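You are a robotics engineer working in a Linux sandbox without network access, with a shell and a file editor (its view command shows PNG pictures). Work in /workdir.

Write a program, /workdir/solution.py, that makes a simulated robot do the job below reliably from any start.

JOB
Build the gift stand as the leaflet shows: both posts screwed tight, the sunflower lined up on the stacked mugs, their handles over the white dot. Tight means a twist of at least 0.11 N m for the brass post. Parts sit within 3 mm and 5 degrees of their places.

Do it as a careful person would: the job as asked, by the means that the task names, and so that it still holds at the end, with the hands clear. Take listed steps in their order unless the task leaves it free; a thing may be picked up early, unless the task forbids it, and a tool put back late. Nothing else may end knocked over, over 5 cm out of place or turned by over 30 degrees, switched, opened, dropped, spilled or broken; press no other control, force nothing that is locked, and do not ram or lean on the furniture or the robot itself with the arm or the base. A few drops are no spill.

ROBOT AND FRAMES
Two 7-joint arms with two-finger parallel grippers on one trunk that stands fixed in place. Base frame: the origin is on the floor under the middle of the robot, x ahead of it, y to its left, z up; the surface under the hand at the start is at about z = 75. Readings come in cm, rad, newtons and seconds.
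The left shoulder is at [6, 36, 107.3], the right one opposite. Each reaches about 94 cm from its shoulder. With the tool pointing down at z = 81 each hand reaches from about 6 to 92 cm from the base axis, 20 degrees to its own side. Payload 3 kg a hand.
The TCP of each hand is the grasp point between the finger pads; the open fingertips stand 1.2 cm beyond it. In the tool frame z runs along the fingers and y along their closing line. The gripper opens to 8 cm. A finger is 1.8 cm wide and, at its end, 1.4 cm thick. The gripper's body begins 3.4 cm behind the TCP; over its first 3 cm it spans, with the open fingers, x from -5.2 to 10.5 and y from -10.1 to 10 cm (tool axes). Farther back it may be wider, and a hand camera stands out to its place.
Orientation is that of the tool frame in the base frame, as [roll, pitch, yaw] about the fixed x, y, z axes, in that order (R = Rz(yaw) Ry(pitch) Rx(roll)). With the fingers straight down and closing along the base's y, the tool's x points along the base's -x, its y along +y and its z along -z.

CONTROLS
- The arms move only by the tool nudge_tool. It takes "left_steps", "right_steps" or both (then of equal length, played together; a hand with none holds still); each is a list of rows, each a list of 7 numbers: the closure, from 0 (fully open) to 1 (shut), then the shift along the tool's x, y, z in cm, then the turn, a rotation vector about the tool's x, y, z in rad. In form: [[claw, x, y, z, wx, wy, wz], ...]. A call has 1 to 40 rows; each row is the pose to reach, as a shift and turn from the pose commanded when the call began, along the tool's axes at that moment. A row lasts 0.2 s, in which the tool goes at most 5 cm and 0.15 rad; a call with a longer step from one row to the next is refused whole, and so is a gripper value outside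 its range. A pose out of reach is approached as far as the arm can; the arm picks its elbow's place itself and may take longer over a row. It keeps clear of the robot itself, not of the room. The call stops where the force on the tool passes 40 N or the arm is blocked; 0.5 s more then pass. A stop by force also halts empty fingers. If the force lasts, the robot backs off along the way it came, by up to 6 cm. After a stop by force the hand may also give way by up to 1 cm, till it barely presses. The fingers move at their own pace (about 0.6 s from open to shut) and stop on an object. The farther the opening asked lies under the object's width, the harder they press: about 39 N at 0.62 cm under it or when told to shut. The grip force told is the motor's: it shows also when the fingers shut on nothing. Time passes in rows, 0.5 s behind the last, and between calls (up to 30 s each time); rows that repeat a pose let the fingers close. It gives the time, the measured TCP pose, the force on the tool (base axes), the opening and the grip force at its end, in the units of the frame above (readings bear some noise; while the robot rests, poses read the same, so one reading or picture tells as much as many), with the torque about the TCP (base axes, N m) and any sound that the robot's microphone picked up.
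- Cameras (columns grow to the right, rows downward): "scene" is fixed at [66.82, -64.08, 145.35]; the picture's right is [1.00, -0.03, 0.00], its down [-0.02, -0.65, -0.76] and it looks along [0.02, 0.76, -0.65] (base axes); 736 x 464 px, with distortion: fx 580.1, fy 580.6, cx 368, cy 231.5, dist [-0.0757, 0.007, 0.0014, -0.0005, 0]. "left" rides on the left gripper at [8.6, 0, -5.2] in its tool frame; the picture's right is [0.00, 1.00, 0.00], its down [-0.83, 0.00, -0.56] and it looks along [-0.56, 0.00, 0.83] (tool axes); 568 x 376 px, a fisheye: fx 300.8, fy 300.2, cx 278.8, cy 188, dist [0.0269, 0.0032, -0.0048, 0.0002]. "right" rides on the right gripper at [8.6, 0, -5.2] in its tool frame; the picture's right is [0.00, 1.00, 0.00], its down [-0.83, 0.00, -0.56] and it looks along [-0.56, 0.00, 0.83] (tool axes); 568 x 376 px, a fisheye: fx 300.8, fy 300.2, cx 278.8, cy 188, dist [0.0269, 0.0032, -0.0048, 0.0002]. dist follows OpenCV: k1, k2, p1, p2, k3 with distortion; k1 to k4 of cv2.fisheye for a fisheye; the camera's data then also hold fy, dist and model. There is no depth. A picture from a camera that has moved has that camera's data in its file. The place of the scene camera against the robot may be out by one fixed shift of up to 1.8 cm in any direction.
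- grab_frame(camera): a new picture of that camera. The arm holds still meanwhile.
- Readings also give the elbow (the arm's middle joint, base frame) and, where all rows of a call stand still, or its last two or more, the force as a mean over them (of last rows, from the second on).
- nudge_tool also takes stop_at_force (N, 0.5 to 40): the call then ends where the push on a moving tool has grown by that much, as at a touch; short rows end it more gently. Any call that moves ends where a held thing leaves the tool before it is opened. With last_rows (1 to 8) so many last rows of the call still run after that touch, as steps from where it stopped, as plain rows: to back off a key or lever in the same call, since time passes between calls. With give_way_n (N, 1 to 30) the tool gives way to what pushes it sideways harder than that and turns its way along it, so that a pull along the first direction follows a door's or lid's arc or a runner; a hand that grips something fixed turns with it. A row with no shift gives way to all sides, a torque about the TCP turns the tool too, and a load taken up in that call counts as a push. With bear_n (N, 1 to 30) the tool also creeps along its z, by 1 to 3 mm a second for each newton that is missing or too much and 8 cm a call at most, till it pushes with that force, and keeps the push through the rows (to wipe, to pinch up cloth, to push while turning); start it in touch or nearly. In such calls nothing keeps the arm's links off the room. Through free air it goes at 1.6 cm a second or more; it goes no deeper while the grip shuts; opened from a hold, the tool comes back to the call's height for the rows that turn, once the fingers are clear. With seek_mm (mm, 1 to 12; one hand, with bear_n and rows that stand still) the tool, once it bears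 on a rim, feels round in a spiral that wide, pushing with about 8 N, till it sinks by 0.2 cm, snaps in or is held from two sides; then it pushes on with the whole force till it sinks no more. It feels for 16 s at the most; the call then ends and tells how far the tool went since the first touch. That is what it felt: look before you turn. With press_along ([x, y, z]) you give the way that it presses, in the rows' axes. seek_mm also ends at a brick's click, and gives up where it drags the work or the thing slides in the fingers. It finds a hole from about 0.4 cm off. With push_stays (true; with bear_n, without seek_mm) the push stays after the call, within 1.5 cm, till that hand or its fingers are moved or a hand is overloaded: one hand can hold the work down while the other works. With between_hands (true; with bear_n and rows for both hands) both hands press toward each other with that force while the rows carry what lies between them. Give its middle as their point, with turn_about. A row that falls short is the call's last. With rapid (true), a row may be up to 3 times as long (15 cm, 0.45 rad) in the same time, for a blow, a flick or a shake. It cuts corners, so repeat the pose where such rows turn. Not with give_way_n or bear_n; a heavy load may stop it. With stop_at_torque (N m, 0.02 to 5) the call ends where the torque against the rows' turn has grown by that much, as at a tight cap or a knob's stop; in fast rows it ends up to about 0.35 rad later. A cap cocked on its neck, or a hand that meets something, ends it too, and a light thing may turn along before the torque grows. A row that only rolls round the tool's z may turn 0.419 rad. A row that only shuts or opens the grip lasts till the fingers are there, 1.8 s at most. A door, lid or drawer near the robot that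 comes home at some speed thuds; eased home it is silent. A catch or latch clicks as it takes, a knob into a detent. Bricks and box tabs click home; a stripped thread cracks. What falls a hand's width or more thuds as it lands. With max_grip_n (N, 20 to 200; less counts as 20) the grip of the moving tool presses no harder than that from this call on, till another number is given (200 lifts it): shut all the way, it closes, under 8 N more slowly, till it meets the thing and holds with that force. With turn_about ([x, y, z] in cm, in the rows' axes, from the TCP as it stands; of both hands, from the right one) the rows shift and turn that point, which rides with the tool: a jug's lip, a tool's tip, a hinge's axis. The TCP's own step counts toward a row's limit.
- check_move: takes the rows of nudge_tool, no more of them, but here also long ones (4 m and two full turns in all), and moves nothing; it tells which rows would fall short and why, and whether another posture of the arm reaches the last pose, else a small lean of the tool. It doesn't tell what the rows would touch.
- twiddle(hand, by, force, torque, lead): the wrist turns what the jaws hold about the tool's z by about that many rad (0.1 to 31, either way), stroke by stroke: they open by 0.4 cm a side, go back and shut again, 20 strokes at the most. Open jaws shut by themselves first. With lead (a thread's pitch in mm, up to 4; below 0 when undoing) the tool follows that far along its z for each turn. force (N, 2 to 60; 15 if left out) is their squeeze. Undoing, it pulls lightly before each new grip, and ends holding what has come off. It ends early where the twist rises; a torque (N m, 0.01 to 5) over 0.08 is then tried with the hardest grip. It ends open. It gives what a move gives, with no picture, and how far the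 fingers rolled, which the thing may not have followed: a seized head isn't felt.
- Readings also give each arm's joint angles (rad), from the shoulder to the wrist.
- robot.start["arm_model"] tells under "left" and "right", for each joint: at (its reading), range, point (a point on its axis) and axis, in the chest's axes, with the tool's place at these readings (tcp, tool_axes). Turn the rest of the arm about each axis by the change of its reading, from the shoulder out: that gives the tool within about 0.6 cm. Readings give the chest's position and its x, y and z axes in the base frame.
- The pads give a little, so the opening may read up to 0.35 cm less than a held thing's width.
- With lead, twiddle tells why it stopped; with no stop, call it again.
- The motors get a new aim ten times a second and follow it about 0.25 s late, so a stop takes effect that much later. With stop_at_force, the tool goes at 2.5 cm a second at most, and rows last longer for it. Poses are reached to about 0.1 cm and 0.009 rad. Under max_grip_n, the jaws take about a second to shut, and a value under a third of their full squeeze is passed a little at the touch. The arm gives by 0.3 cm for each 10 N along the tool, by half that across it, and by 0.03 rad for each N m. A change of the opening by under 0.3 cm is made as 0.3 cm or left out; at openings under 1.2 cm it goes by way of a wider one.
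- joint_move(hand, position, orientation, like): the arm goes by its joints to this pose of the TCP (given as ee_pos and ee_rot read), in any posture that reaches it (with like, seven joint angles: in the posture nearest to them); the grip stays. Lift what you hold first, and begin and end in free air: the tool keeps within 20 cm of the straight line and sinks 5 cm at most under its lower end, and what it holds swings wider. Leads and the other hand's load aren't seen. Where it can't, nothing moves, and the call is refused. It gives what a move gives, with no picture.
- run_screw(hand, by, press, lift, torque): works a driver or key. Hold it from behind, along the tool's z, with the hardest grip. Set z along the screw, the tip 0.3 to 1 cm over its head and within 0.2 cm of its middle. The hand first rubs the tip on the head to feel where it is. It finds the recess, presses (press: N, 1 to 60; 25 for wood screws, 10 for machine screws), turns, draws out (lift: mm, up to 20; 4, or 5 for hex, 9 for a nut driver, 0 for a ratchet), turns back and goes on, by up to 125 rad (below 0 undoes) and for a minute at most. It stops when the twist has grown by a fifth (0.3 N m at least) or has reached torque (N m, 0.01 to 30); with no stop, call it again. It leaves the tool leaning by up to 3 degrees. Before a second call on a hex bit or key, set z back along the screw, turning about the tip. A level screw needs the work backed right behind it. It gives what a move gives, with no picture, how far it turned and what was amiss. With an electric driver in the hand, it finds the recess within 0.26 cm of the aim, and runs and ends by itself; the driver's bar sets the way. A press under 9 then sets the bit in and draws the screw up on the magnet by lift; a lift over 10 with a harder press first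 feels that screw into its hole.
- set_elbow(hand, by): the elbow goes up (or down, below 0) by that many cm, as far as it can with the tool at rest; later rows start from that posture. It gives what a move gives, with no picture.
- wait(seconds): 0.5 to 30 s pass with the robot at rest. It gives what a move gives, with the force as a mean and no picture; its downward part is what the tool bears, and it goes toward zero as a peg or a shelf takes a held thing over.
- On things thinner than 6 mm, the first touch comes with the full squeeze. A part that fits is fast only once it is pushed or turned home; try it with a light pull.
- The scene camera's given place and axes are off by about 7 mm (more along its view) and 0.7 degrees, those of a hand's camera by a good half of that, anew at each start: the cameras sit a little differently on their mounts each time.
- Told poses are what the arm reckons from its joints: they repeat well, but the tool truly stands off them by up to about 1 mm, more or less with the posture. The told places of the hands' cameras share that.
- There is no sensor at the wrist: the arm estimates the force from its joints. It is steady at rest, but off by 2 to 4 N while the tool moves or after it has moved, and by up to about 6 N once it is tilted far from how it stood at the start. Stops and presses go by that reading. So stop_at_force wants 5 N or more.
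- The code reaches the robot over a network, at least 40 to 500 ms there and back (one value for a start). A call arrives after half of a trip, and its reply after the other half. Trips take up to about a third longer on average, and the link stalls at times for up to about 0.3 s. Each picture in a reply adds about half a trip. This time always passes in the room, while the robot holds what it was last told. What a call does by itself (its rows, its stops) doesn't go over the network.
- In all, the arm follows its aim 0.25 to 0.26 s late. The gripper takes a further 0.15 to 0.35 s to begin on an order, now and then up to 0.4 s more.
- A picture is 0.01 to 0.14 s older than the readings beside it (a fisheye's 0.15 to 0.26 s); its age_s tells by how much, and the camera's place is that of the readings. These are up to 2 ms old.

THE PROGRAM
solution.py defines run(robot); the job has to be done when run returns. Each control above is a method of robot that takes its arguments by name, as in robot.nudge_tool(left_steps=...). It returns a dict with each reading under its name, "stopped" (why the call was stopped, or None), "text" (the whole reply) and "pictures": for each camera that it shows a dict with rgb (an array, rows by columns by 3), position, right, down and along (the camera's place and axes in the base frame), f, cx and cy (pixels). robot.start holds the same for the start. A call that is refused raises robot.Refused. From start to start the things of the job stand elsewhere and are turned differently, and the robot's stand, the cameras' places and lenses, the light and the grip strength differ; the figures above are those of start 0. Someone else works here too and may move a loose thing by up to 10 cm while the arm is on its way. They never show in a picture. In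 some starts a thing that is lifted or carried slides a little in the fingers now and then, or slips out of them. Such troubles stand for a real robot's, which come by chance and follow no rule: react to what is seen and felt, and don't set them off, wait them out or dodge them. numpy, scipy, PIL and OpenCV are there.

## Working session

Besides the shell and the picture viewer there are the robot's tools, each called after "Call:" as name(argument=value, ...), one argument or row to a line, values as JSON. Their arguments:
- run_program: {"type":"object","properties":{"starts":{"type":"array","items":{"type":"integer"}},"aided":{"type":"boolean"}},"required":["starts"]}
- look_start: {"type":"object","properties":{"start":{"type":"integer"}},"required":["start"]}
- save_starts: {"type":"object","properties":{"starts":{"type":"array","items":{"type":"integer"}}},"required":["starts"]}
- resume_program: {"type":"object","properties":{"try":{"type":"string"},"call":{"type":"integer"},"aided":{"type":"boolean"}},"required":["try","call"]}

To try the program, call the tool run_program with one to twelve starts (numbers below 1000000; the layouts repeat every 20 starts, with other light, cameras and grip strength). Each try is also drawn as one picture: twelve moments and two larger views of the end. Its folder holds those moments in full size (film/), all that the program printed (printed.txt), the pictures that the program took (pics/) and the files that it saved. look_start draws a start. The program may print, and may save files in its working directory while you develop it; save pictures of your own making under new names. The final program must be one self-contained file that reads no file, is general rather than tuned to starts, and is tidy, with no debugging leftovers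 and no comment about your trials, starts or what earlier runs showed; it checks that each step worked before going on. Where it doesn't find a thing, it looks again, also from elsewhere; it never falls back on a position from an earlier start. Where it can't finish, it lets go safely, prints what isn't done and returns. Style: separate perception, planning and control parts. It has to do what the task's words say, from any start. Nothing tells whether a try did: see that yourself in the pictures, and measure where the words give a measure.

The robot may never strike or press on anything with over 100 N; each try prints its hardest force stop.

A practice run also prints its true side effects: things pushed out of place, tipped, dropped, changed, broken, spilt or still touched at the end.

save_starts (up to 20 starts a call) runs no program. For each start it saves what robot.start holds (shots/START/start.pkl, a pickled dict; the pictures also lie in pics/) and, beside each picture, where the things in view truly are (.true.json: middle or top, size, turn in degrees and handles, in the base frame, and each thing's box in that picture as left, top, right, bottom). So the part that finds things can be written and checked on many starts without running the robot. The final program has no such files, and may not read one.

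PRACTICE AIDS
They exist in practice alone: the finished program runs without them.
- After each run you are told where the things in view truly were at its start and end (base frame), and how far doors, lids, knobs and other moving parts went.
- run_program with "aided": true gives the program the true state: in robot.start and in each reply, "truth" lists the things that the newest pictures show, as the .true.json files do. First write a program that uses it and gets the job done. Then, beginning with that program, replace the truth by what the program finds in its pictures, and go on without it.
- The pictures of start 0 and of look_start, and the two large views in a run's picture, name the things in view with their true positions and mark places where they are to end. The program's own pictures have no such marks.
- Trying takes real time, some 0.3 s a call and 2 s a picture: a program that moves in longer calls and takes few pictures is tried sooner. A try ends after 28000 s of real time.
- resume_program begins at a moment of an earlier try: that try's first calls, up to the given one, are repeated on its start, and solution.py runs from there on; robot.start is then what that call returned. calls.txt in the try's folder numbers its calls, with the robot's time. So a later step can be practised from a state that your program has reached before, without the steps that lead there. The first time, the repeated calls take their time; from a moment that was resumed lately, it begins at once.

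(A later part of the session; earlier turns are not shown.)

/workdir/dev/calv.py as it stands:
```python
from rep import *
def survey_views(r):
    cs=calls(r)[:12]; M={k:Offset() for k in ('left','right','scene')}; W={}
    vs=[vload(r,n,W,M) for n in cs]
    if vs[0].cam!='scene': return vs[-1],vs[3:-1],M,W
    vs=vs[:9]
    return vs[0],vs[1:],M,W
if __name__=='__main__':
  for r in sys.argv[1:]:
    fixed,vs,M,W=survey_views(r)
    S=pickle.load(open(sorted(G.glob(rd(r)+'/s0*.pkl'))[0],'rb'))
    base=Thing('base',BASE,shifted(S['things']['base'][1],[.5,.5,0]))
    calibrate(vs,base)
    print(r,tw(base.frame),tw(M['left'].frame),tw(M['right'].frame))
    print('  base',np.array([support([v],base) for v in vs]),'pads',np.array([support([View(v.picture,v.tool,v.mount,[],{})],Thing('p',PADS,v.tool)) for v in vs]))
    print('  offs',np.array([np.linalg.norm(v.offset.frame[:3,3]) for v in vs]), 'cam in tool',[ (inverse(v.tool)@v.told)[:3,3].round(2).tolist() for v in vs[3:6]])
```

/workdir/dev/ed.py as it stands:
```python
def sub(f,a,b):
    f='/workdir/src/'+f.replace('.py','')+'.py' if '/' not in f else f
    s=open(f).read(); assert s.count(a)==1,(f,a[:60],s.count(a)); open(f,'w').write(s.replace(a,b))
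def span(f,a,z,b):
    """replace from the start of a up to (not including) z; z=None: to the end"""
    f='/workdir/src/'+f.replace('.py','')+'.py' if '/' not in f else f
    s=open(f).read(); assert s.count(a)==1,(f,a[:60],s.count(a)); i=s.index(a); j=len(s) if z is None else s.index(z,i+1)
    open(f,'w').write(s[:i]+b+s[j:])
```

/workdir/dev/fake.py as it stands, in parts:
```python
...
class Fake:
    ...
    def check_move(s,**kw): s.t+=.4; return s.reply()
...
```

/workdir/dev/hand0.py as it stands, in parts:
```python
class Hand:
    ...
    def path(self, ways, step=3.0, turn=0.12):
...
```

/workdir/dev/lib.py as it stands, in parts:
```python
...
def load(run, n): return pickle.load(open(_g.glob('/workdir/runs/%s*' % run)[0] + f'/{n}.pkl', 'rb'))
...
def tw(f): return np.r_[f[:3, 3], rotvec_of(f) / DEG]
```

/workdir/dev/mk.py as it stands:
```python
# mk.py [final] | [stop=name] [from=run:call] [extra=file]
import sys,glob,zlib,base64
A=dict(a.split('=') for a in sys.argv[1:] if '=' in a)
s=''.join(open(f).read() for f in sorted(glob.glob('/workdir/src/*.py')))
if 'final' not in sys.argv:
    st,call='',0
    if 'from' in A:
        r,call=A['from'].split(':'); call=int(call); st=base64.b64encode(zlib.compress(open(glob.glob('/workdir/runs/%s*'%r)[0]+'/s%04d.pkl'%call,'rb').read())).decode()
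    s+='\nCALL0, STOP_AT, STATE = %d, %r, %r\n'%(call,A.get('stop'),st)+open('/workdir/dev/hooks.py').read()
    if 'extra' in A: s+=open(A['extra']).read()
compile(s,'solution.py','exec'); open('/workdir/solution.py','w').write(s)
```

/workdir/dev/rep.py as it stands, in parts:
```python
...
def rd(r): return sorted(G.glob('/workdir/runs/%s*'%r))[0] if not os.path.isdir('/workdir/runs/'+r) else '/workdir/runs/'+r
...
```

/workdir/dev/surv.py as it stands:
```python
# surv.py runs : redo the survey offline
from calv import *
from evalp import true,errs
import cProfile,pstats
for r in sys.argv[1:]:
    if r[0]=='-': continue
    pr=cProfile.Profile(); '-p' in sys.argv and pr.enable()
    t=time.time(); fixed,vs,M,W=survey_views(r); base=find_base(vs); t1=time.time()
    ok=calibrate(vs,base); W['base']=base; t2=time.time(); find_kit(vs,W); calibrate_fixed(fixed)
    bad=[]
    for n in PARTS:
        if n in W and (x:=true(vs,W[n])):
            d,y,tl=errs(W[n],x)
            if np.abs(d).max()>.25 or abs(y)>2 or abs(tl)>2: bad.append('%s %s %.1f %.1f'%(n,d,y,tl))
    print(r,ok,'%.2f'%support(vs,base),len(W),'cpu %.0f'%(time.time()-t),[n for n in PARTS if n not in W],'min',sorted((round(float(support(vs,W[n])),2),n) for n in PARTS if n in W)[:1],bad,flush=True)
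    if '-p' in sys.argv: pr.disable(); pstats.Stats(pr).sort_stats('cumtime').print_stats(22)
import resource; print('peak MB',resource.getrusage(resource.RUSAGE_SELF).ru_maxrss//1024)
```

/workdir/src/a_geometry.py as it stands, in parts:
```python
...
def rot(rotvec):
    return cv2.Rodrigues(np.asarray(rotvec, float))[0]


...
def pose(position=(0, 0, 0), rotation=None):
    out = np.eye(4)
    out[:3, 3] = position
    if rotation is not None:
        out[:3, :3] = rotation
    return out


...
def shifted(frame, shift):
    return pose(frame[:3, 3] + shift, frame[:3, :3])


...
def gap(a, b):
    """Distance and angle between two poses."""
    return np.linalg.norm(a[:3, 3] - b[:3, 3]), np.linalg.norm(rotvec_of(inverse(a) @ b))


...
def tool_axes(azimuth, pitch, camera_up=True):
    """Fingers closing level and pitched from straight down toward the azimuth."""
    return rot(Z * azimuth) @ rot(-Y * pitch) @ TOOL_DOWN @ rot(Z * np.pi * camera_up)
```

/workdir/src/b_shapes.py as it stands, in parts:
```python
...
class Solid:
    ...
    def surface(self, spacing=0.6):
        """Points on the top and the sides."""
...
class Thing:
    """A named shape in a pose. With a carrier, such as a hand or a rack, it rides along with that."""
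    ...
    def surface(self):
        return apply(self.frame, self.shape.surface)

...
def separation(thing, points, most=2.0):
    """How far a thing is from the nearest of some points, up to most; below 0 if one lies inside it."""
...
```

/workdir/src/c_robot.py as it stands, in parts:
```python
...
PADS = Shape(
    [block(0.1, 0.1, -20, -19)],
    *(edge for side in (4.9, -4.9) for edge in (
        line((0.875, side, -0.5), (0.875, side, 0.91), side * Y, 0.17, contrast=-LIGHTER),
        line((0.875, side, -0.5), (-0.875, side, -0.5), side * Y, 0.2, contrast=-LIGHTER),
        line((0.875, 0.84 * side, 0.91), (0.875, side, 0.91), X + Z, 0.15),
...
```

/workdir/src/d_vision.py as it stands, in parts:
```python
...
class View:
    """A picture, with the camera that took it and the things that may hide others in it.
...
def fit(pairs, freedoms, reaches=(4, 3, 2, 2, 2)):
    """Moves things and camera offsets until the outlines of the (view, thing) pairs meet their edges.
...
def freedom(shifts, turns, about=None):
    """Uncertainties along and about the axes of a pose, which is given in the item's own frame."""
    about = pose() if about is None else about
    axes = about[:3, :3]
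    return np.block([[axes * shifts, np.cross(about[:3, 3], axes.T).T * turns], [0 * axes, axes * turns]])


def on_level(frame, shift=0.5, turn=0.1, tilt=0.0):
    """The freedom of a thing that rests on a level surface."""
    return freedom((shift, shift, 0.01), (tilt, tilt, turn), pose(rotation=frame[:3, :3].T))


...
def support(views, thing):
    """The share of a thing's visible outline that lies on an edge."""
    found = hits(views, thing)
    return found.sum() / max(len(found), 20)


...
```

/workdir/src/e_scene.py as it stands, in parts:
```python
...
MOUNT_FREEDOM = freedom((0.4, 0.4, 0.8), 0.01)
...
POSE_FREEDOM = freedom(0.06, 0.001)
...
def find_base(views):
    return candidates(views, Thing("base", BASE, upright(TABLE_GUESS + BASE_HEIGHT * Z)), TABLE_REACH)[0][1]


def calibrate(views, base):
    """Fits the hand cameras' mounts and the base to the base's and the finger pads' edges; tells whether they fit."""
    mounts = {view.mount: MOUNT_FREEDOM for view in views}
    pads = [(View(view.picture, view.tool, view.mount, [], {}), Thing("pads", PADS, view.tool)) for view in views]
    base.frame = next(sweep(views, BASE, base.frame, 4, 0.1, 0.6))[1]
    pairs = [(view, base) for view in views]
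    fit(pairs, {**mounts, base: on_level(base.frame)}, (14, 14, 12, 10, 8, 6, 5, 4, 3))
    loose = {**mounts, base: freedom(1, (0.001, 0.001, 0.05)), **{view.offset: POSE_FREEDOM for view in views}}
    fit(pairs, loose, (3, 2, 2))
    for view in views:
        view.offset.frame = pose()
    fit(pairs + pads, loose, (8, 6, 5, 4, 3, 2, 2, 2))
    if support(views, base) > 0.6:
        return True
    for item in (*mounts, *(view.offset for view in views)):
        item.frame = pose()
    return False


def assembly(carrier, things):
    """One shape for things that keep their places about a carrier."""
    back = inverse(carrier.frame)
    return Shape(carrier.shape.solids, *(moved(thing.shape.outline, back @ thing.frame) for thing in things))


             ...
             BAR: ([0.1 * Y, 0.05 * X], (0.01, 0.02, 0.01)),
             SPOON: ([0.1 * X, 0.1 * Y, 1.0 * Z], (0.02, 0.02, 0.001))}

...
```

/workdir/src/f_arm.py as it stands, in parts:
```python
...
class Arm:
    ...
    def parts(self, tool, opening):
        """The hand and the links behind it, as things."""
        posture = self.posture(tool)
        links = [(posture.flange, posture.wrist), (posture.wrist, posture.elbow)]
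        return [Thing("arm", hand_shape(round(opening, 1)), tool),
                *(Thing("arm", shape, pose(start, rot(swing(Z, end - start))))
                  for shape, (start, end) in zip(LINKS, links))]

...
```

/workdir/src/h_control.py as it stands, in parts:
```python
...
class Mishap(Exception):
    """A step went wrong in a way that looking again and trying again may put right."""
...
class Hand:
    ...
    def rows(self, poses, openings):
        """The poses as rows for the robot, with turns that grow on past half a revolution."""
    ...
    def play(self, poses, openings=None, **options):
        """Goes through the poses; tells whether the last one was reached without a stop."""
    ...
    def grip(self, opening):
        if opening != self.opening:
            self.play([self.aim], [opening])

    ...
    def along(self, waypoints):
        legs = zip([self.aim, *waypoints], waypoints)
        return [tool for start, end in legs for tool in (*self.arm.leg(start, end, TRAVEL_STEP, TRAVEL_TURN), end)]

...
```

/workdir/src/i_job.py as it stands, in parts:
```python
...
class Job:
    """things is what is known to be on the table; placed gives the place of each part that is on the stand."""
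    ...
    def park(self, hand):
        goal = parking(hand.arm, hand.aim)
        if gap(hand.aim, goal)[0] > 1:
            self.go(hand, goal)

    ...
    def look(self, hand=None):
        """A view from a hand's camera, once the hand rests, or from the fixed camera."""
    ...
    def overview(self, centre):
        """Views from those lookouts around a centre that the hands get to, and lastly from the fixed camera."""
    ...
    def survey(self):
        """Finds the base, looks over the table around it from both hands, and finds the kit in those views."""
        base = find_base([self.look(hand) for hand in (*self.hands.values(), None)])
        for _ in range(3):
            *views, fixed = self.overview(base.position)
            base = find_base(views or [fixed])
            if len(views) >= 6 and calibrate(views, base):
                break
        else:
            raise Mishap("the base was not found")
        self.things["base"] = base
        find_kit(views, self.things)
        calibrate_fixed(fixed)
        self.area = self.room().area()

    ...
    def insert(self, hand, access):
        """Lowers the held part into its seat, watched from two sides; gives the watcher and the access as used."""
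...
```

```bash
cd /workdir; cp -r src /tmp/src_bak_5; cat > /tmp/e.py <<'E'
import sys; sys.path.insert(0,'/workdir/dev')
from ed import *
span('e_scene','def calibrate(views','def assembly','''def fit_mounts(views, base):
    """Fits the hand cameras' mounts and the base to the edges of the base and of the finger pads."""
    mounts = {view.mount: MOUNT_FREEDOM for view in views}
    pads = [(View(view.picture, view.tool, view.mount, [], {}), Thing("pads", PADS, view.tool)) for view in views]
    pairs = [(view, base) for view in views]
    for item in (*mounts, *(view.offset for view in views)):
        item.frame = pose()
    fit(pairs, {**mounts, base: on_level(base.frame)}, (14, 14, 12, 10, 8, 6, 5, 4, 3))
    loose = {**mounts, base: freedom(1, (0.001, 0.001, 0.05)), **{view.offset: POSE_FREEDOM for view in views}}
    fit(pairs, loose, (3, 2, 2))
    for view in views:
        view.offset.frame = pose()
    fit(pairs + pads, loose, (8, 6, 5, 4, 3, 2, 2, 2))


def calibrate(views):
    """Gives the base if the cameras can be fitted to it. Only after a first fit do they tell its front from its back."""
    for _ in range(2):
        base = find_base(views)
        fit_mounts(views, base)
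    if support(views, base) > 0.8:
        return base
    for view in views:
        view.mount.frame = pose()


''')
span('i_job','        base = find_base([self.look(hand) for hand in (*self','        self.things["base"] = base','''        views = [self.look(hand) for hand in (*self.hands.values(), None)]
        for _ in range(3):
            *views, fixed = self.overview(find_base(views).position)
            if len(views) >= 6 and (base := calibrate(views)):
                break
            views.append(fixed)
        else:
            raise Mishap("the base was not found")
''')
sub('e_scene',"SPOON: ([0.1 * X, 0.1 * Y, 1.0 * Z], (0.02, 0.02, 0.001))}","SPOON: ([0.1 * X, 0.1 * Y], (0.02, 0.02, 0.001))}")
sub('/workdir/dev/surv.py',"base=find_base(vs); t1=time.time()\n    ok=calibrate(vs,base); W","base=calibrate(vs); ok=tw(base.frame)[[0,1,5]]; W")
E
./py /tmp/e.py; cat > /tmp/t3.py <<'E'
from calv import *
import lib
for r in sys.argv[1:]:
    t=time.time(); fixed,vs,M,W=survey_views(r); base=calibrate(vs)
    S=pickle.load(open(sorted(G.glob(rd(r)+'/s0*.pkl'))[0],'rb'))
    print(r,base and (tw(base.frame)[[0,1,2,5]],'%.2f'%support(vs,base)),tw(M['left'].frame)-tw(S['hands']['left']['mount']),tw(M['right'].frame)-tw(S['hands']['right']['mount']),'%.0fs'%(time.time()-t),flush=True)
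E
(./py /tmp/t3.py 034_start105 034_start100 034_start102 034_start103 034_start108 034_start109 > /tmp/o0 2>&1 &); ./py /tmp/t3.py 034_start111 034_start113 034_start114 034_start117 034_start118 034_start119; sleep 3; cat /tmp/o0
```

```text
034_start111 (array([81.89, 13.53, 76.97,  0.06]), '0.99') [ 0.   -0.   -0.   -0.01 -0.01  0.01] [ 0.01 -0.    0.   -0.02 -0.03  0.02] 21s
034_start113 (array([81.88,  8.45, 76.92,  0.03]), '1.00') [-0.  0.  0. -0.  0. -0.] [ 0. -0.  0. -0. -0.  0.] 21s
034_start114 (array([81.88,  8.55, 76.98,  0.01]), '1.00') [ 0. -0.  0. -0. -0. -0.] [ 0. -0.  0. -0. -0.  0.] 21s
034_start117 (array([81.9 ,  3.47, 76.93, -0.01]), '1.00') [-0.  0.  0. -0.  0.  0.] [-0.  0. -0.  0.  0. -0.] 20s
034_start118 (array([81.84,  3.55, 76.85,  0.11]), '0.99') [ 0.  0. -0.  0. -0.  0.] [ 0. -0. -0.  0. -0.  0.] 24s
034_start119 (array([81.92,  3.52, 77.02,  0.04]), '1.00') [-0. -0. -0. -0.  0. -0.] [-0. -0. -0. -0.  0. -0.] 27s
034_start105 (array([81.91,  3.51, 76.96, -0.07]), '0.99') [ 0.   -0.01  0.01 -0.06 -0.01  0.  ] [ 0.   -0.    0.   -0.03 -0.02 -0.  ] 21s
034_start100 (array([81.93,  3.53, 76.98,  0.09]), '1.00') [-0. -0.  0. -0.  0. -0.] [ 0. -0. -0. -0. -0.  0.] 21s
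034_start102 (array([81.89,  3.55, 76.95, -0.04]), '1.00') [-0. -0. -0. -0. -0. -0.] [ 0. -0. -0. -0. -0.  0.] 21s
034_start103 (array([81.91,  3.53, 76.96,  0.05]), '1.00') [ 0. -0.  0. -0. -0.  0.] [ 0.  0. -0.  0. -0.  0.] 21s
034_start108 (array([81.9 ,  8.53, 76.93,  0.11]), '1.00') [ 0.  0. -0.  0. -0.  0.] [-0.  0.  0.  0.  0. -0.] 25s
034_start109 (array([81.89,  3.51, 76.93,  0.06]), '1.00') [-0.  0. -0.  0.  0.  0.] [ 0.  0. -0.  0. -0.  0.] 27s
```

```bash
cd /workdir; cat > dev/x_near.py <<'E'

def survey(job): pass
def build(job):
    L, R = job.hands.values()
    for name, a, b, way in [
        ('tips', pose((62, 3, 104), tool_axes(-1.2, 1.1, False)), pose((62, -3, 104), tool_axes(1.2, 1.1, False)), Y),
        ('tips crossed', pose((62, 3, 104), tool_axes(-1.2, 1.1, False) @ rot(Z * 1.57)), pose((62, -3, 104), tool_axes(1.2, 1.1, False)), Y),
        ('side', pose((62, 10, 104), tool_axes(-1.57, .3, False)), pose((62, -10, 104), tool_axes(1.57, .3, False)), Y),
        ('square', pose((62, 3, 104), tool_axes(-1.57, 0, False)), pose((62, -8, 104), tool_axes(1.2, 1.2, False) @ rot(Z * -1.57)), Y)]:
        for h in (L, R): job.park(h); h.grip(1.0)
        L.play(L.along([a])); R.play(R.along([shifted(b, -12 * way)]))
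        out = []
        for d in np.arange(-4, 14, .5):
            t = shifted(b, d * way); text = job.robot.check_move(**R.rows([t], [1.0]))['text']
            gaps = [[separation(p, q.surface(), 9) for q in L.parts()] for p in R.parts(t)]
            if 'fall short' in text:
                print(name, d, np.round(gaps, 1).tolist(), [l for l in text.split('\n') if 'short' in l][0][:130]); break
        R.play(R.along([shifted(b, (d - .5) * way)])); print('   went', gap(R.frame, shifted(b, (d - .5) * way)), R.force, R.stopped); job.look()
        R.play(R.along([shifted(b, -12 * way)]))
Job.survey, Job.build = survey, build
E
./py dev/mk.py extra=dev/x_near.py
```

```text
(no output)
```

Call:
run_program(
  starts=[0],
  aided=true,
)

```text
start 0: the program ran to its end; ended at 37 s after 53 calls; force stops 1, the hardest at 55 N; side effects: none; picture: runs/035_start0/film.png
truly, at the start (base frame, cm): green stacking mug middle [78.1, 27.3, 77.5], turned 169.0 degrees; teal stacking mug middle [65.2, 9.7, 77.5], turned -80.0 degrees; blue stacking mug middle [89.7, 26.5, 77.5], turned 25.0 degrees; orange stacking mug middle [67.3, 23.1, 77.5], turned -113.0 degrees; bamboo bar middle [71.5, 3.5, 76.8], turned -90.0 degrees; sunflower coaster middle [63.2, 0.9, 78.9], turned 90.0 degrees; mocha spoon middle [64.9, -17.0, 80.6], turned -90.0 degrees; sunflower coaster middle [63.2, -2.4, 78.9], turned 90.0 degrees; mocha spoon middle [68.2, -17.0, 80.6], turned -90.0 degrees; sunflower coaster middle [63.2, -5.7, 78.9], turned 90.0 degrees; mocha spoon middle [71.5, -17.0, 80.6], turned -90.0 degrees; sunflower coaster middle [63.2, -8.9, 78.9], turned -90.0 degrees; mocha spoon middle [74.8, -17.0, 80.6], turned -90.0 degrees; brass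 post middle [81.8, -17.0, 85.7], turned -90.0 degrees; brass post middle [88.6, -17.0, 85.7], turned -90.0 degrees; cream tape roll middle [64.2, -30.7, 75.9], turned -90.0 degrees
truly, at the end (base frame, cm): green stacking mug middle [78.1, 27.3, 77.5], turned 169.0 degrees; teal stacking mug middle [65.2, 9.7, 77.5], turned -80.0 degrees; blue stacking mug middle [89.7, 26.5, 77.5], turned 25.0 degrees; orange stacking mug middle [67.3, 23.1, 77.5], turned -113.0 degrees; bamboo bar middle [71.5, 3.5, 76.8], turned -90.0 degrees; sunflower coaster middle [63.2, 0.9, 78.9], turned 90.0 degrees; mocha spoon middle [64.9, -17.0, 80.6], turned -90.0 degrees; sunflower coaster middle [63.2, -2.4, 78.9], turned 90.0 degrees; mocha spoon middle [68.2, -17.0, 80.6], turned -90.0 degrees; sunflower coaster middle [63.2, -5.7, 78.9], turned 90.0 degrees; mocha spoon middle [71.5, -17.0, 80.6], turned -90.0 degrees; sunflower coaster middle [63.2, -8.9, 78.9], turned -90.0 degrees; mocha spoon middle [74.8, -17.0, 80.6], turned -90.0 degrees; brass post middle [81.8, -17.0, 85.7], turned -90.0 degrees; brass post middle [88.6, -17.0, 85.7], turned -90.0 degrees; tape spool middle [61.7, -41.0, 77.1], turned -90.0 degrees
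   went (np.float64(8.250018181798147), np.float64(0.02788434222267324)) [3.7, -4.0, -1.5] stopped in row 9 (right hand): the force on the tool passed its limit at 55 N (the readings are from after the stop) (hand on the other arm); the commanded pose is now the measured one
#49 MISHAP the left arm was stopped on its way
Stopped: the left arm was stopped on its way.
Not done: post 1, post 2, green mug, teal mug, blue mug, orange mug, coaster 1, coaster 2, coaster 3, coaster 4, bar, spoon 1, spoon 2, spoon 3, spoon 4.
calls 53 time 36.7 cpu 3
```

```bash
cd /workdir; wc -l src/*.py; cat src/a_geometry.py src/b_shapes.py src/c_kit.py src/c_robot.py
```

```text
   109 src/a_geometry.py
   213 src/b_shapes.py
    95 src/c_kit.py
    27 src/c_robot.py
   287 src/d_vision.py
   368 src/e_scene.py
   141 src/f_arm.py
   439 src/g_plan.py
   214 src/h_control.py
   432 src/i_job.py
  2325 total
"""Builds the gift stand: posts, stacked mugs, coasters, bar and spoons, in the leaflet's order.

Lengths are in cm and angles in rad. A pose is a 4 x 4 matrix in the robot's base frame.
"""
import collections
import contextlib
import copy
import itertools
from dataclasses import dataclass, field, replace
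from functools import lru_cache

import cv2
import numpy as np
from scipy.spatial.transform import Rotation

# ======================================================================================
# Geometry
# ======================================================================================

X, Y, Z = np.eye(3)
DEG = np.pi / 180
TOOL_DOWN = np.diag([-1.0, 1.0, -1.0])


def unit(v):
    v = np.asarray(v, float)
    return v / np.maximum(np.linalg.norm(v, axis=-1, keepdims=True), 1e-12)


def dot(a, b):
    return np.sum(a * b, axis=-1)


def wrap(angle, period=2 * np.pi):
    return (angle + period / 2) % period - period / 2


def rot(rotvec):
    return cv2.Rodrigues(np.asarray(rotvec, float))[0]


def rotvec_of(matrix):
    return Rotation.from_matrix(matrix[:3, :3]).as_rotvec()


def pose(position=(0, 0, 0), rotation=None):
    out = np.eye(4)
    out[:3, 3] = position
    if rotation is not None:
        out[:3, :3] = rotation
    return out


def upright(position, yaw=0.0):
    return pose(position, rot(Z * yaw))


def inverse(frame):
    return pose(-frame[:3, :3].T @ frame[:3, 3], frame[:3, :3].T)


def apply(frame, points):
    return np.asarray(points, float) @ frame[:3, :3].T + frame[:3, 3]


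def shifted(frame, shift):
    return pose(frame[:3, 3] + shift, frame[:3, :3])


def turned(frame, rotvec, centre):
    turn = rot(rotvec)
    return pose(centre + turn @ (frame[:3, 3] - centre), turn @ frame[:3, :3])


def yaw_of(frame):
    return np.arctan2(frame[1, 0] - frame[0, 1], frame[0, 0] + frame[1, 1])


def tilt_of(frame):
    return np.arccos(np.clip(frame[2, 2], -1, 1))


def gap(a, b):
    """Distance and angle between two poses."""
    return np.linalg.norm(a[:3, 3] - b[:3, 3]), np.linalg.norm(rotvec_of(inverse(a) @ b))


def between(start, end, share):
    step = inverse(start) @ end
    return start @ pose(share * step[:3, 3], rot(share * rotvec_of(step)))


def swing(start, end):
    """The shortest rotation, as a rotation vector, that takes one direction to another."""
    axis = np.cross(start, end)
    return unit(axis) * np.arctan2(np.linalg.norm(axis), np.dot(start, end))


def best_first(scored):
    return sorted(scored, key=lambda entry: -entry[0])


def heading(azimuth):
    return np.array([np.cos(azimuth), np.sin(azimuth), 0.0])


def tool_axes(azimuth, pitch, camera_up=True):
    """Fingers closing level and pitched from straight down toward the azimuth."""
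    return rot(Z * azimuth) @ rot(-Y * pitch) @ TOOL_DOWN @ rot(Z * np.pi * camera_up)


# ======================================================================================
# Shapes: solids for clearance and sight lines, outlines for finding things in pictures
# ======================================================================================

@dataclass
class Solid:
    """A box between two corners, or the cylinder along z that fits into that box."""
    low: tuple
    high: tuple
    round: bool = False

    def __post_init__(self):
        self.centre = (np.array(self.high) + self.low) / 2
        self.half = np.abs(np.array(self.high) - self.low) / 2

    def corners(self):
        angles = np.arange(16) * np.pi / 8
        around = np.c_[np.cos(angles), np.sin(angles)] if self.round else itertools.product((-1, 1), repeat=2)
        return self.centre + self.half * [(*xy, z) for xy in around for z in (-1, 1)]

    def surface(self, spacing=0.6):
        """Points on the top and the sides."""
        ticks = [np.linspace(-h, h, int(2 * h / spacing) + 2) for h in self.half]
        points = np.stack(np.meshgrid(*ticks, indexing="ij"), -1).reshape(-1, 3)
        extent = np.abs(points[:, :2] / self.half[:2]).max(1)
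        if self.round:
            points[:, :2] = unit(points[:, :2]) * (extent * self.half[0])[:, None]
        return points[(extent > 0.999) | (points[:, 2] > 0.999 * self.half[2])] + self.centre

    def hides(self, eye, points, slack):
        """Whether the solid lies on the sight line to each point, more than slack before it."""
        start, rays = eye - self.centre, points - eye
        rays = np.where(np.abs(rays) < 1e-9, 1e-9, rays)
        ends = np.sort([(-self.half - start) / rays, (self.half - start) / rays], axis=0)
        enter, leave = ends[0].max(1), ends[1].min(1)
        if self.round:
            square = (rays[:, :2] ** 2).sum(1)
            middle = -rays[:, :2] @ start[:2] / square
            chord = middle ** 2 - (start[:2] @ start[:2] - self.half[0] ** 2) / square
            reach = np.sign(chord) * np.sqrt(np.abs(chord))
            enter, leave = np.maximum(enter, middle - reach), np.minimum(leave, middle + reach)
        length = np.linalg.norm(rays, axis=1)
        return (enter < leave) & (enter * length > 1.5) & (enter * length < length - slack)


def block(size_x, size_y, bottom, top, at=(0, 0)):
    return Solid((at[0] - size_x / 2, at[1] - size_y / 2, bottom),
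                 (at[0] + size_x / 2, at[1] + size_y / 2, top))


def rod(diameter, bottom, top, at=(0, 0)):
    box = block(diameter, diameter, bottom, top, at)
    return Solid(box.low, box.high, round=True)


# An outline is a table with a row for each point of a contour. The contour runs along the tangent,
# at the radius from the centre, on the side that outward names (on the other one if flip is -1).
# The colour grows by about contrast from outside to inside; zero stands for any change.
# A row with a face shows only from the side to which that face points.
OUTLINE = np.dtype([("centre", float, 3), ("tangent", float, 3), ("outward", float, 3),
                    ("contrast", float, 3), ("face", float, 3), ("radius", float), ("flip", float)])
ANY, LIGHTER, MORE_BLUE = np.zeros(3), unit([1, 1, 1]), np.array([0.0, 0.0, 1.0])


def contour(centre, tangent, outward, contrast=ANY, face=0, radius=0.0):
    rows = np.zeros(len(centre), OUTLINE)
    for name, value in zip(OUTLINE.names, (centre, unit(tangent), outward, contrast, face, radius, 1)):
        rows[name] = value
    return rows


def along(start, end, spacing):
    start, end = np.array(start, float), np.array(end, float)
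    length = np.linalg.norm(end - start)
    steps = np.linspace(0.15, length - 0.15, max(2, round(length / spacing)))
    return start + steps[:, None] * unit(end - start)


def line(start, end, outward, spacing=0.4, **look):
    return contour(along(start, end, spacing), np.subtract(end, start), outward, **look)


def sides_of(a, b):
    return (a, b), (-a, b), (b, a), (-b, a)


def rectangle(centre, a, b, spacing=0.4, **look):
    """The edges of the rectangle that reaches by the vectors a and b from its centre."""
    return np.concatenate([line(centre + out - run, centre + out + run, unit(out), spacing, **look)
                           for out, run in sides_of(a, b)])


def box_edges(box, spacing=0.8, **look):
    """The edges of a box's top, and those of its bottom where they show."""
    top, bottom = box.centre + box.half * Z, box.centre - box.half * Z
    a, b = box.half * X, box.half * Y
    return np.concatenate([rectangle(top, a, b, spacing, **look), *(
        line(bottom + out - run, bottom + out + run, unit(out) - Z, 2 * spacing, face=unit(out))
        for out, run in sides_of(a, b))])


def oval(centre, a, b, count, span=np.pi, **look):
    """An ellipse with the half axes a and b, or its arc within span of a."""
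    angles = ((np.arange(count) + 0.5) / count * 2 - 1)[:, None] * span
    spokes = np.cos(angles) * a + np.sin(angles) * b
    return contour(centre + spokes, np.cos(angles) * b - np.sin(angles) * a, unit(spokes), **look)


def circle(centre, diameter, count, **look):
    return oval(centre, X * diameter / 2, Y * diameter / 2, count, **look)


def tube(rows):
    """The two sides of a round rod that runs along a contour."""
    rows = np.repeat(rows, 2)
    rows["flip"][::2], rows["outward"] = -1, 0
    return rows


def moved(rows, frame):
    rows = rows.copy()
    rows["centre"] = apply(frame, rows["centre"])
    for name in ("tangent", "outward", "face"):
        rows[name] = rows[name] @ frame[:3, :3].T
    return rows


def flanks(diameter, bottom, top, spacing=0.4, **look):
    return tube(line(bottom * Z, top * Z, 0, spacing, radius=diameter / 2, **look))


class Shape:
    def __init__(self, solids, *outlines):
        self.solids = solids
        self.outline = np.concatenate(outlines or [np.zeros(0, OUTLINE)])
        self.surface = np.concatenate([solid.surface() for solid in solids])
        self.corners = np.concatenate([solid.corners() for solid in solids])
        self.centre, self.half = (self.corners.min(0) + self.corners.max(0)) / 2, np.ptp(self.corners, axis=0) / 2
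        self.table = [np.float32([getattr(solid, name) for solid in solids]).T[..., None]
                      for name in ("centre", "half", "round")]
        self.radius = np.linalg.norm(self.surface - self.centre, axis=1).max()

    def distance(self, points):
        """How far each point lies outside the solids."""
        centres, halves, rounds = self.table
        x, y, z = np.abs(points.T.astype(np.float32)[:, None] - centres)
        x, y, z = np.where(rounds, np.hypot(x, y), x) - halves[0], np.where(rounds, -99, y) - halves[1], z - halves[2]
        outside = np.sqrt(np.maximum(x, 0) ** 2 + np.maximum(y, 0) ** 2 + np.maximum(z, 0) ** 2)
        return (outside + np.minimum(np.maximum(np.maximum(x, y), z), 0)).min(0)


@dataclass(eq=False)
class Thing:
    """A named shape in a pose. With a carrier, such as a hand or a rack, it rides along with that."""
    name: str
    shape: Shape
    local: np.ndarray
    carrier: object = None

    @property
    def frame(self):
        return self.carrier.frame @ self.local if self.carrier else self.local

    @frame.setter
    def frame(self, frame):
        self.local = inverse(self.carrier.frame) @ frame if self.carrier else frame

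    def ride(self, carrier):
        frame, self.carrier = self.frame, carrier
        self.frame = frame

    def bearers(self):
        """The thing itself, its carrier, that one's carrier, and so on."""
        return [self, *(self.carrier.bearers() if isinstance(self.carrier, Thing) else ())]

    @property
    def position(self):
        return self.frame[:3, 3]

    @property
    def centre(self):
        return apply(self.frame, self.shape.centre)

    def at(self, frame):
        return Thing(self.name, self.shape, frame)

    def surface(self):
        return apply(self.frame, self.shape.surface)

    def hides(self, eye, points, slack=0.25):
        back = inverse(self.frame)
        eye, points = apply(back, eye), apply(back, points)
        towards = self.shape.centre - eye
        if np.all(towards @ towards - (unit(points - eye) @ towards) ** 2 > self.shape.radius ** 2):
            return np.zeros(len(points), bool)
        return np.any([solid.hides(eye, points, slack) for solid in self.shape.solids], axis=0)


def surface_of(things):
    return np.concatenate([thing.surface() for thing in things] or [np.zeros((0, 3))])


def separation(thing, points, most=2.0):
    """How far a thing is from the nearest of some points, up to most; below 0 if one lies inside it."""
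    corners = apply(thing.frame, thing.shape.corners)
    for axis in (2, 0, 1):
        values = points[:, axis]
        points = points[(values > corners[:, axis].min() - most) & (values < corners[:, axis].max() + most)]
    if not len(points):
        return most
    return min(most, float(thing.shape.distance(apply(inverse(thing.frame), points)).min()))


# ======================================================================================
# The kit: the shapes of its parts, each standing on z = 0 of its own frame
# ======================================================================================

STUDS = [(3.6, 5.0), (3.6, -5.0)]
RECESS = (-1.4, 0.0)
SLOTS = [(-1.6, y) for y in (7.6, -7.6, 10.6, -10.6)]
BASE_HEIGHT, RECESS_DEPTH, SLOT_DEPTH, MUG_PITCH = 2.0, 0.5, 1.2, 4.5
BASE = Shape(
    [block(11.6, 26, -BASE_HEIGHT, 0), *(rod(0.55, 0, 1.2, stud) for stud in STUDS)],
    rectangle((0, 0, 0), 5.8 * X, 13 * Y, 0.8),
    circle((-1.4, -4.3, 0.04), 1.2, 24, contrast=LIGHTER),
    *(rectangle((*slot, 0), 3.56 * X, 0.3 * Y, contrast=-LIGHTER) for slot in SLOTS))

POST = Shape(
    [rod(1.55, 0, 3), rod(0.92, 3, 16.3), rod(2.1, 16.3, 19.1), rod(0.66, 19.1, 20.6)],
    flanks(1.55, 0, 2.9, 0.2, contrast=-MORE_BLUE),
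    flanks(0.92, 3.3, 15.9, 0.6, contrast=-MORE_BLUE),
    flanks(2.1, 16.5, 19.1, 0.25, contrast=-MORE_BLUE),
    flanks(0.66, 19.1, 20.2, 0.25, contrast=-MORE_BLUE),
    circle((0, 0, 0), 1.55, 16, contrast=-MORE_BLUE),
    circle((0, 0, 19.1), 2.1, 20))

HANDLE = Shape(
    [rod(5.5, 0, 5), block(1.8, 0.6, 1.1, 4.5, (3.6, 0))],
    tube(oval((2.75, 0, 2.83), 1.52 * X, 1.4 * Z, 14, 1.25, radius=0.3)))
MUG = Shape(
    HANDLE.solids,
    tube(circle((0, 0, 5), 5.09, 36, radius=0.22, contrast=LIGHTER)),
    HANDLE.outline,
    flanks(5.5, 0.6, 4.5),
    *(line((2.66, y, 0.6), (2.66, y, 4.5), unit([-0.2, y, 0]), face=unit([2.66, y, 0])) for y in (0.72, -0.72)))

COASTER = Shape(
    [block(7, 0.5, 0, 7)],
    *(oval(3.5 * Z + 0.25 * face, 1.25 * X, 1.25 * Z, 24, contrast=-LIGHTER, face=face) for face in (Y, -Y)),
    *(line(3.5 * Z + out - run + depth * face, 3.5 * Z + out + run + depth * face, outward, **look)
      for face in (Y, -Y) for out, run in sides_of(3.5 * X, 3.5 * Z) for depth, outward, look in (
          (0.15, face, dict(contrast=-MORE_BLUE, face=unit(out))), (0.25, unit(out), dict(face=-unit(out))))))

SPOON = Shape(
    [rod(0.57, 0, 7.2), rod(1.3, 7.2, 7.5), block(1.7, 0.3, 7.5, 9.6), block(1.1, 0.2, 9.6, 10.4)],
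    contour([0.28 * Z] * 6, [heading(n * np.pi / 6) for n in range(6)], -Z, radius=0.28),
    flanks(0.57, 0.3, 7.1),
    *(circle(height * Z, 1.3, 16) for height in (7.2, 7.52)),
    oval((0, 0, 8.9), 1.5 * Z, 0.86 * X, 24, 2.6, radius=0.1))

PIN_HOLES, SPOON_HOLES = (5.0, -5.0), (8.0, -8.0, 10.7, -10.7)
BAR = Shape(
    [block(2.4, 24.4, 0, 1.2)],
    box_edges(block(2.4, 24.4, 0, 1.2), contrast=LIGHTER),
    *(circle((0, y, 1.2), 0.75, 12, contrast=-LIGHTER) for y in PIN_HOLES + SPOON_HOLES))


def boxes(*solids):
    return Shape(solids, *(box_edges(solid) for solid in solids))


BAR_REST = boxes(block(5, 1, 0, 1.2, (0, 6)), block(5, 1, 0, 1.2, (0, -6)), block(1, 11, 0, 0.4, (2, 0)))
POST_RACK = boxes(block(11.6, 5, 0, 4))
SPOON_RACK = boxes(block(13, 3, 0, 4.5))
COASTER_RACK = boxes(block(9, 13.2, 0, 1.6))
LEAFLET = Shape([block(0.4, 42, 0, 29.7, (0.2, 0))], rectangle(14.85 * Z, 21 * Y, 14.85 * Z, 1.5, contrast=LIGHTER))
LEAFLET_LEAN = 25 * DEG

# Each rack with the name and the shape of what it holds, and the places of those parts in it.
RACKS = {
    "post rack": (POST_RACK, "post", POST, [(x, 0, 0.4) for x in (-3.4, 3.4)]),
    "spoon rack": (SPOON_RACK, "spoon", SPOON, [(x, 0, 0.4) for x in (-4.95, -1.65, 1.65, 4.95)]),
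    "coaster rack": (COASTER_RACK, "coaster", COASTER, [(0, y, 0.4) for y in (-4.95, -1.65, 1.65, 4.95)])}
MUG_HUES = {"green mug": 122, "teal mug": 178, "blue mug": 217, "orange mug": 23}


@dataclass(eq=False)
class Step:
    """Parts that are alike, and their places in the frame of what carries them."""
    names: list
    places: list
    carrier: str = "base"


STEPS = [
    Step(["post 1", "post 2"], [pose((*stud, 0)) for stud in STUDS]),
    *(Step([name], [upright((*RECESS, level * MUG_PITCH - RECESS_DEPTH), -np.pi / 2)])
      for level, name in enumerate(MUG_HUES)),
    Step([f"coaster {n}" for n in (1, 2, 3, 4)], [pose((*slot, -SLOT_DEPTH)) for slot in SLOTS]),
    Step(["bar"], [pose((3.6, 0, 19.05))]),
    Step([f"spoon {n}" for n in (1, 2, 3, 4)], [pose((0, y, -6.0)) for y in SPOON_HOLES], "bar")]
PARTS = [name for step in STEPS for name in step.names]


def step_of(name):
    return next(step for step in STEPS if name in step.names)


# ======================================================================================
# The robot's shape
# ======================================================================================

FULL_OPENING, FINGER_TIP = 8.0, 1.2
CAMERA = pose((8.64, 0, -5.22), rot(-Y * 34.2 * DEG) @ rot(Z * np.pi / 2))
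FINGER = [(1.45, -0.5, FINGER_TIP), (1.75, -1.1, -0.5), (2.1, -1.8, -1.1), (2.5, -3.5, -1.8)]
HAND_BODY = [Solid((-1.7, -10.2, -5), (1.7, 10.2, -3.4)), Solid((-2.5, -10.2, -7.5), (2.5, 10.2, -5)),
             Solid((-3.1, -10.3, -12.6), (3.1, 10.3, -7.5)), Solid((-5.3, -1.7, -9.4), (-2, 1.7, -4.7)),
             Solid((7.4, -1.3, -8.4), (11, 1.3, -5)), Solid((3, -0.6, -10), (8, 0.6, -7)), rod(9, -25, -12.6)]

# The edges of the open fingers' pads, as the hand's own camera sees them.
PADS = Shape(
    [block(0.1, 0.1, -20, -19)],
    *(edge for side in (4.9, -4.9) for edge in (
        line((0.875, side, -0.5), (0.875, side, 0.91), side * Y, 0.17, contrast=-LIGHTER),
        line((0.875, side, -0.5), (-0.875, side, -0.5), side * Y, 0.2, contrast=-LIGHTER),
        line((0.875, 0.84 * side, 0.91), (0.875, side, 0.91), X + Z, 0.15),
        line((-1.04, 0.84 * side, -0.5), (-1.04, side, -0.5), -X - Z, 0.2))))


@lru_cache
def hand_shape(opening):
    return Shape([Solid((-0.9, side * opening / 2, back), (0.9, side * (opening / 2 + thickness), front))
                  for side in (1, -1) for thickness, back, front in FINGER] + HAND_BODY)
```

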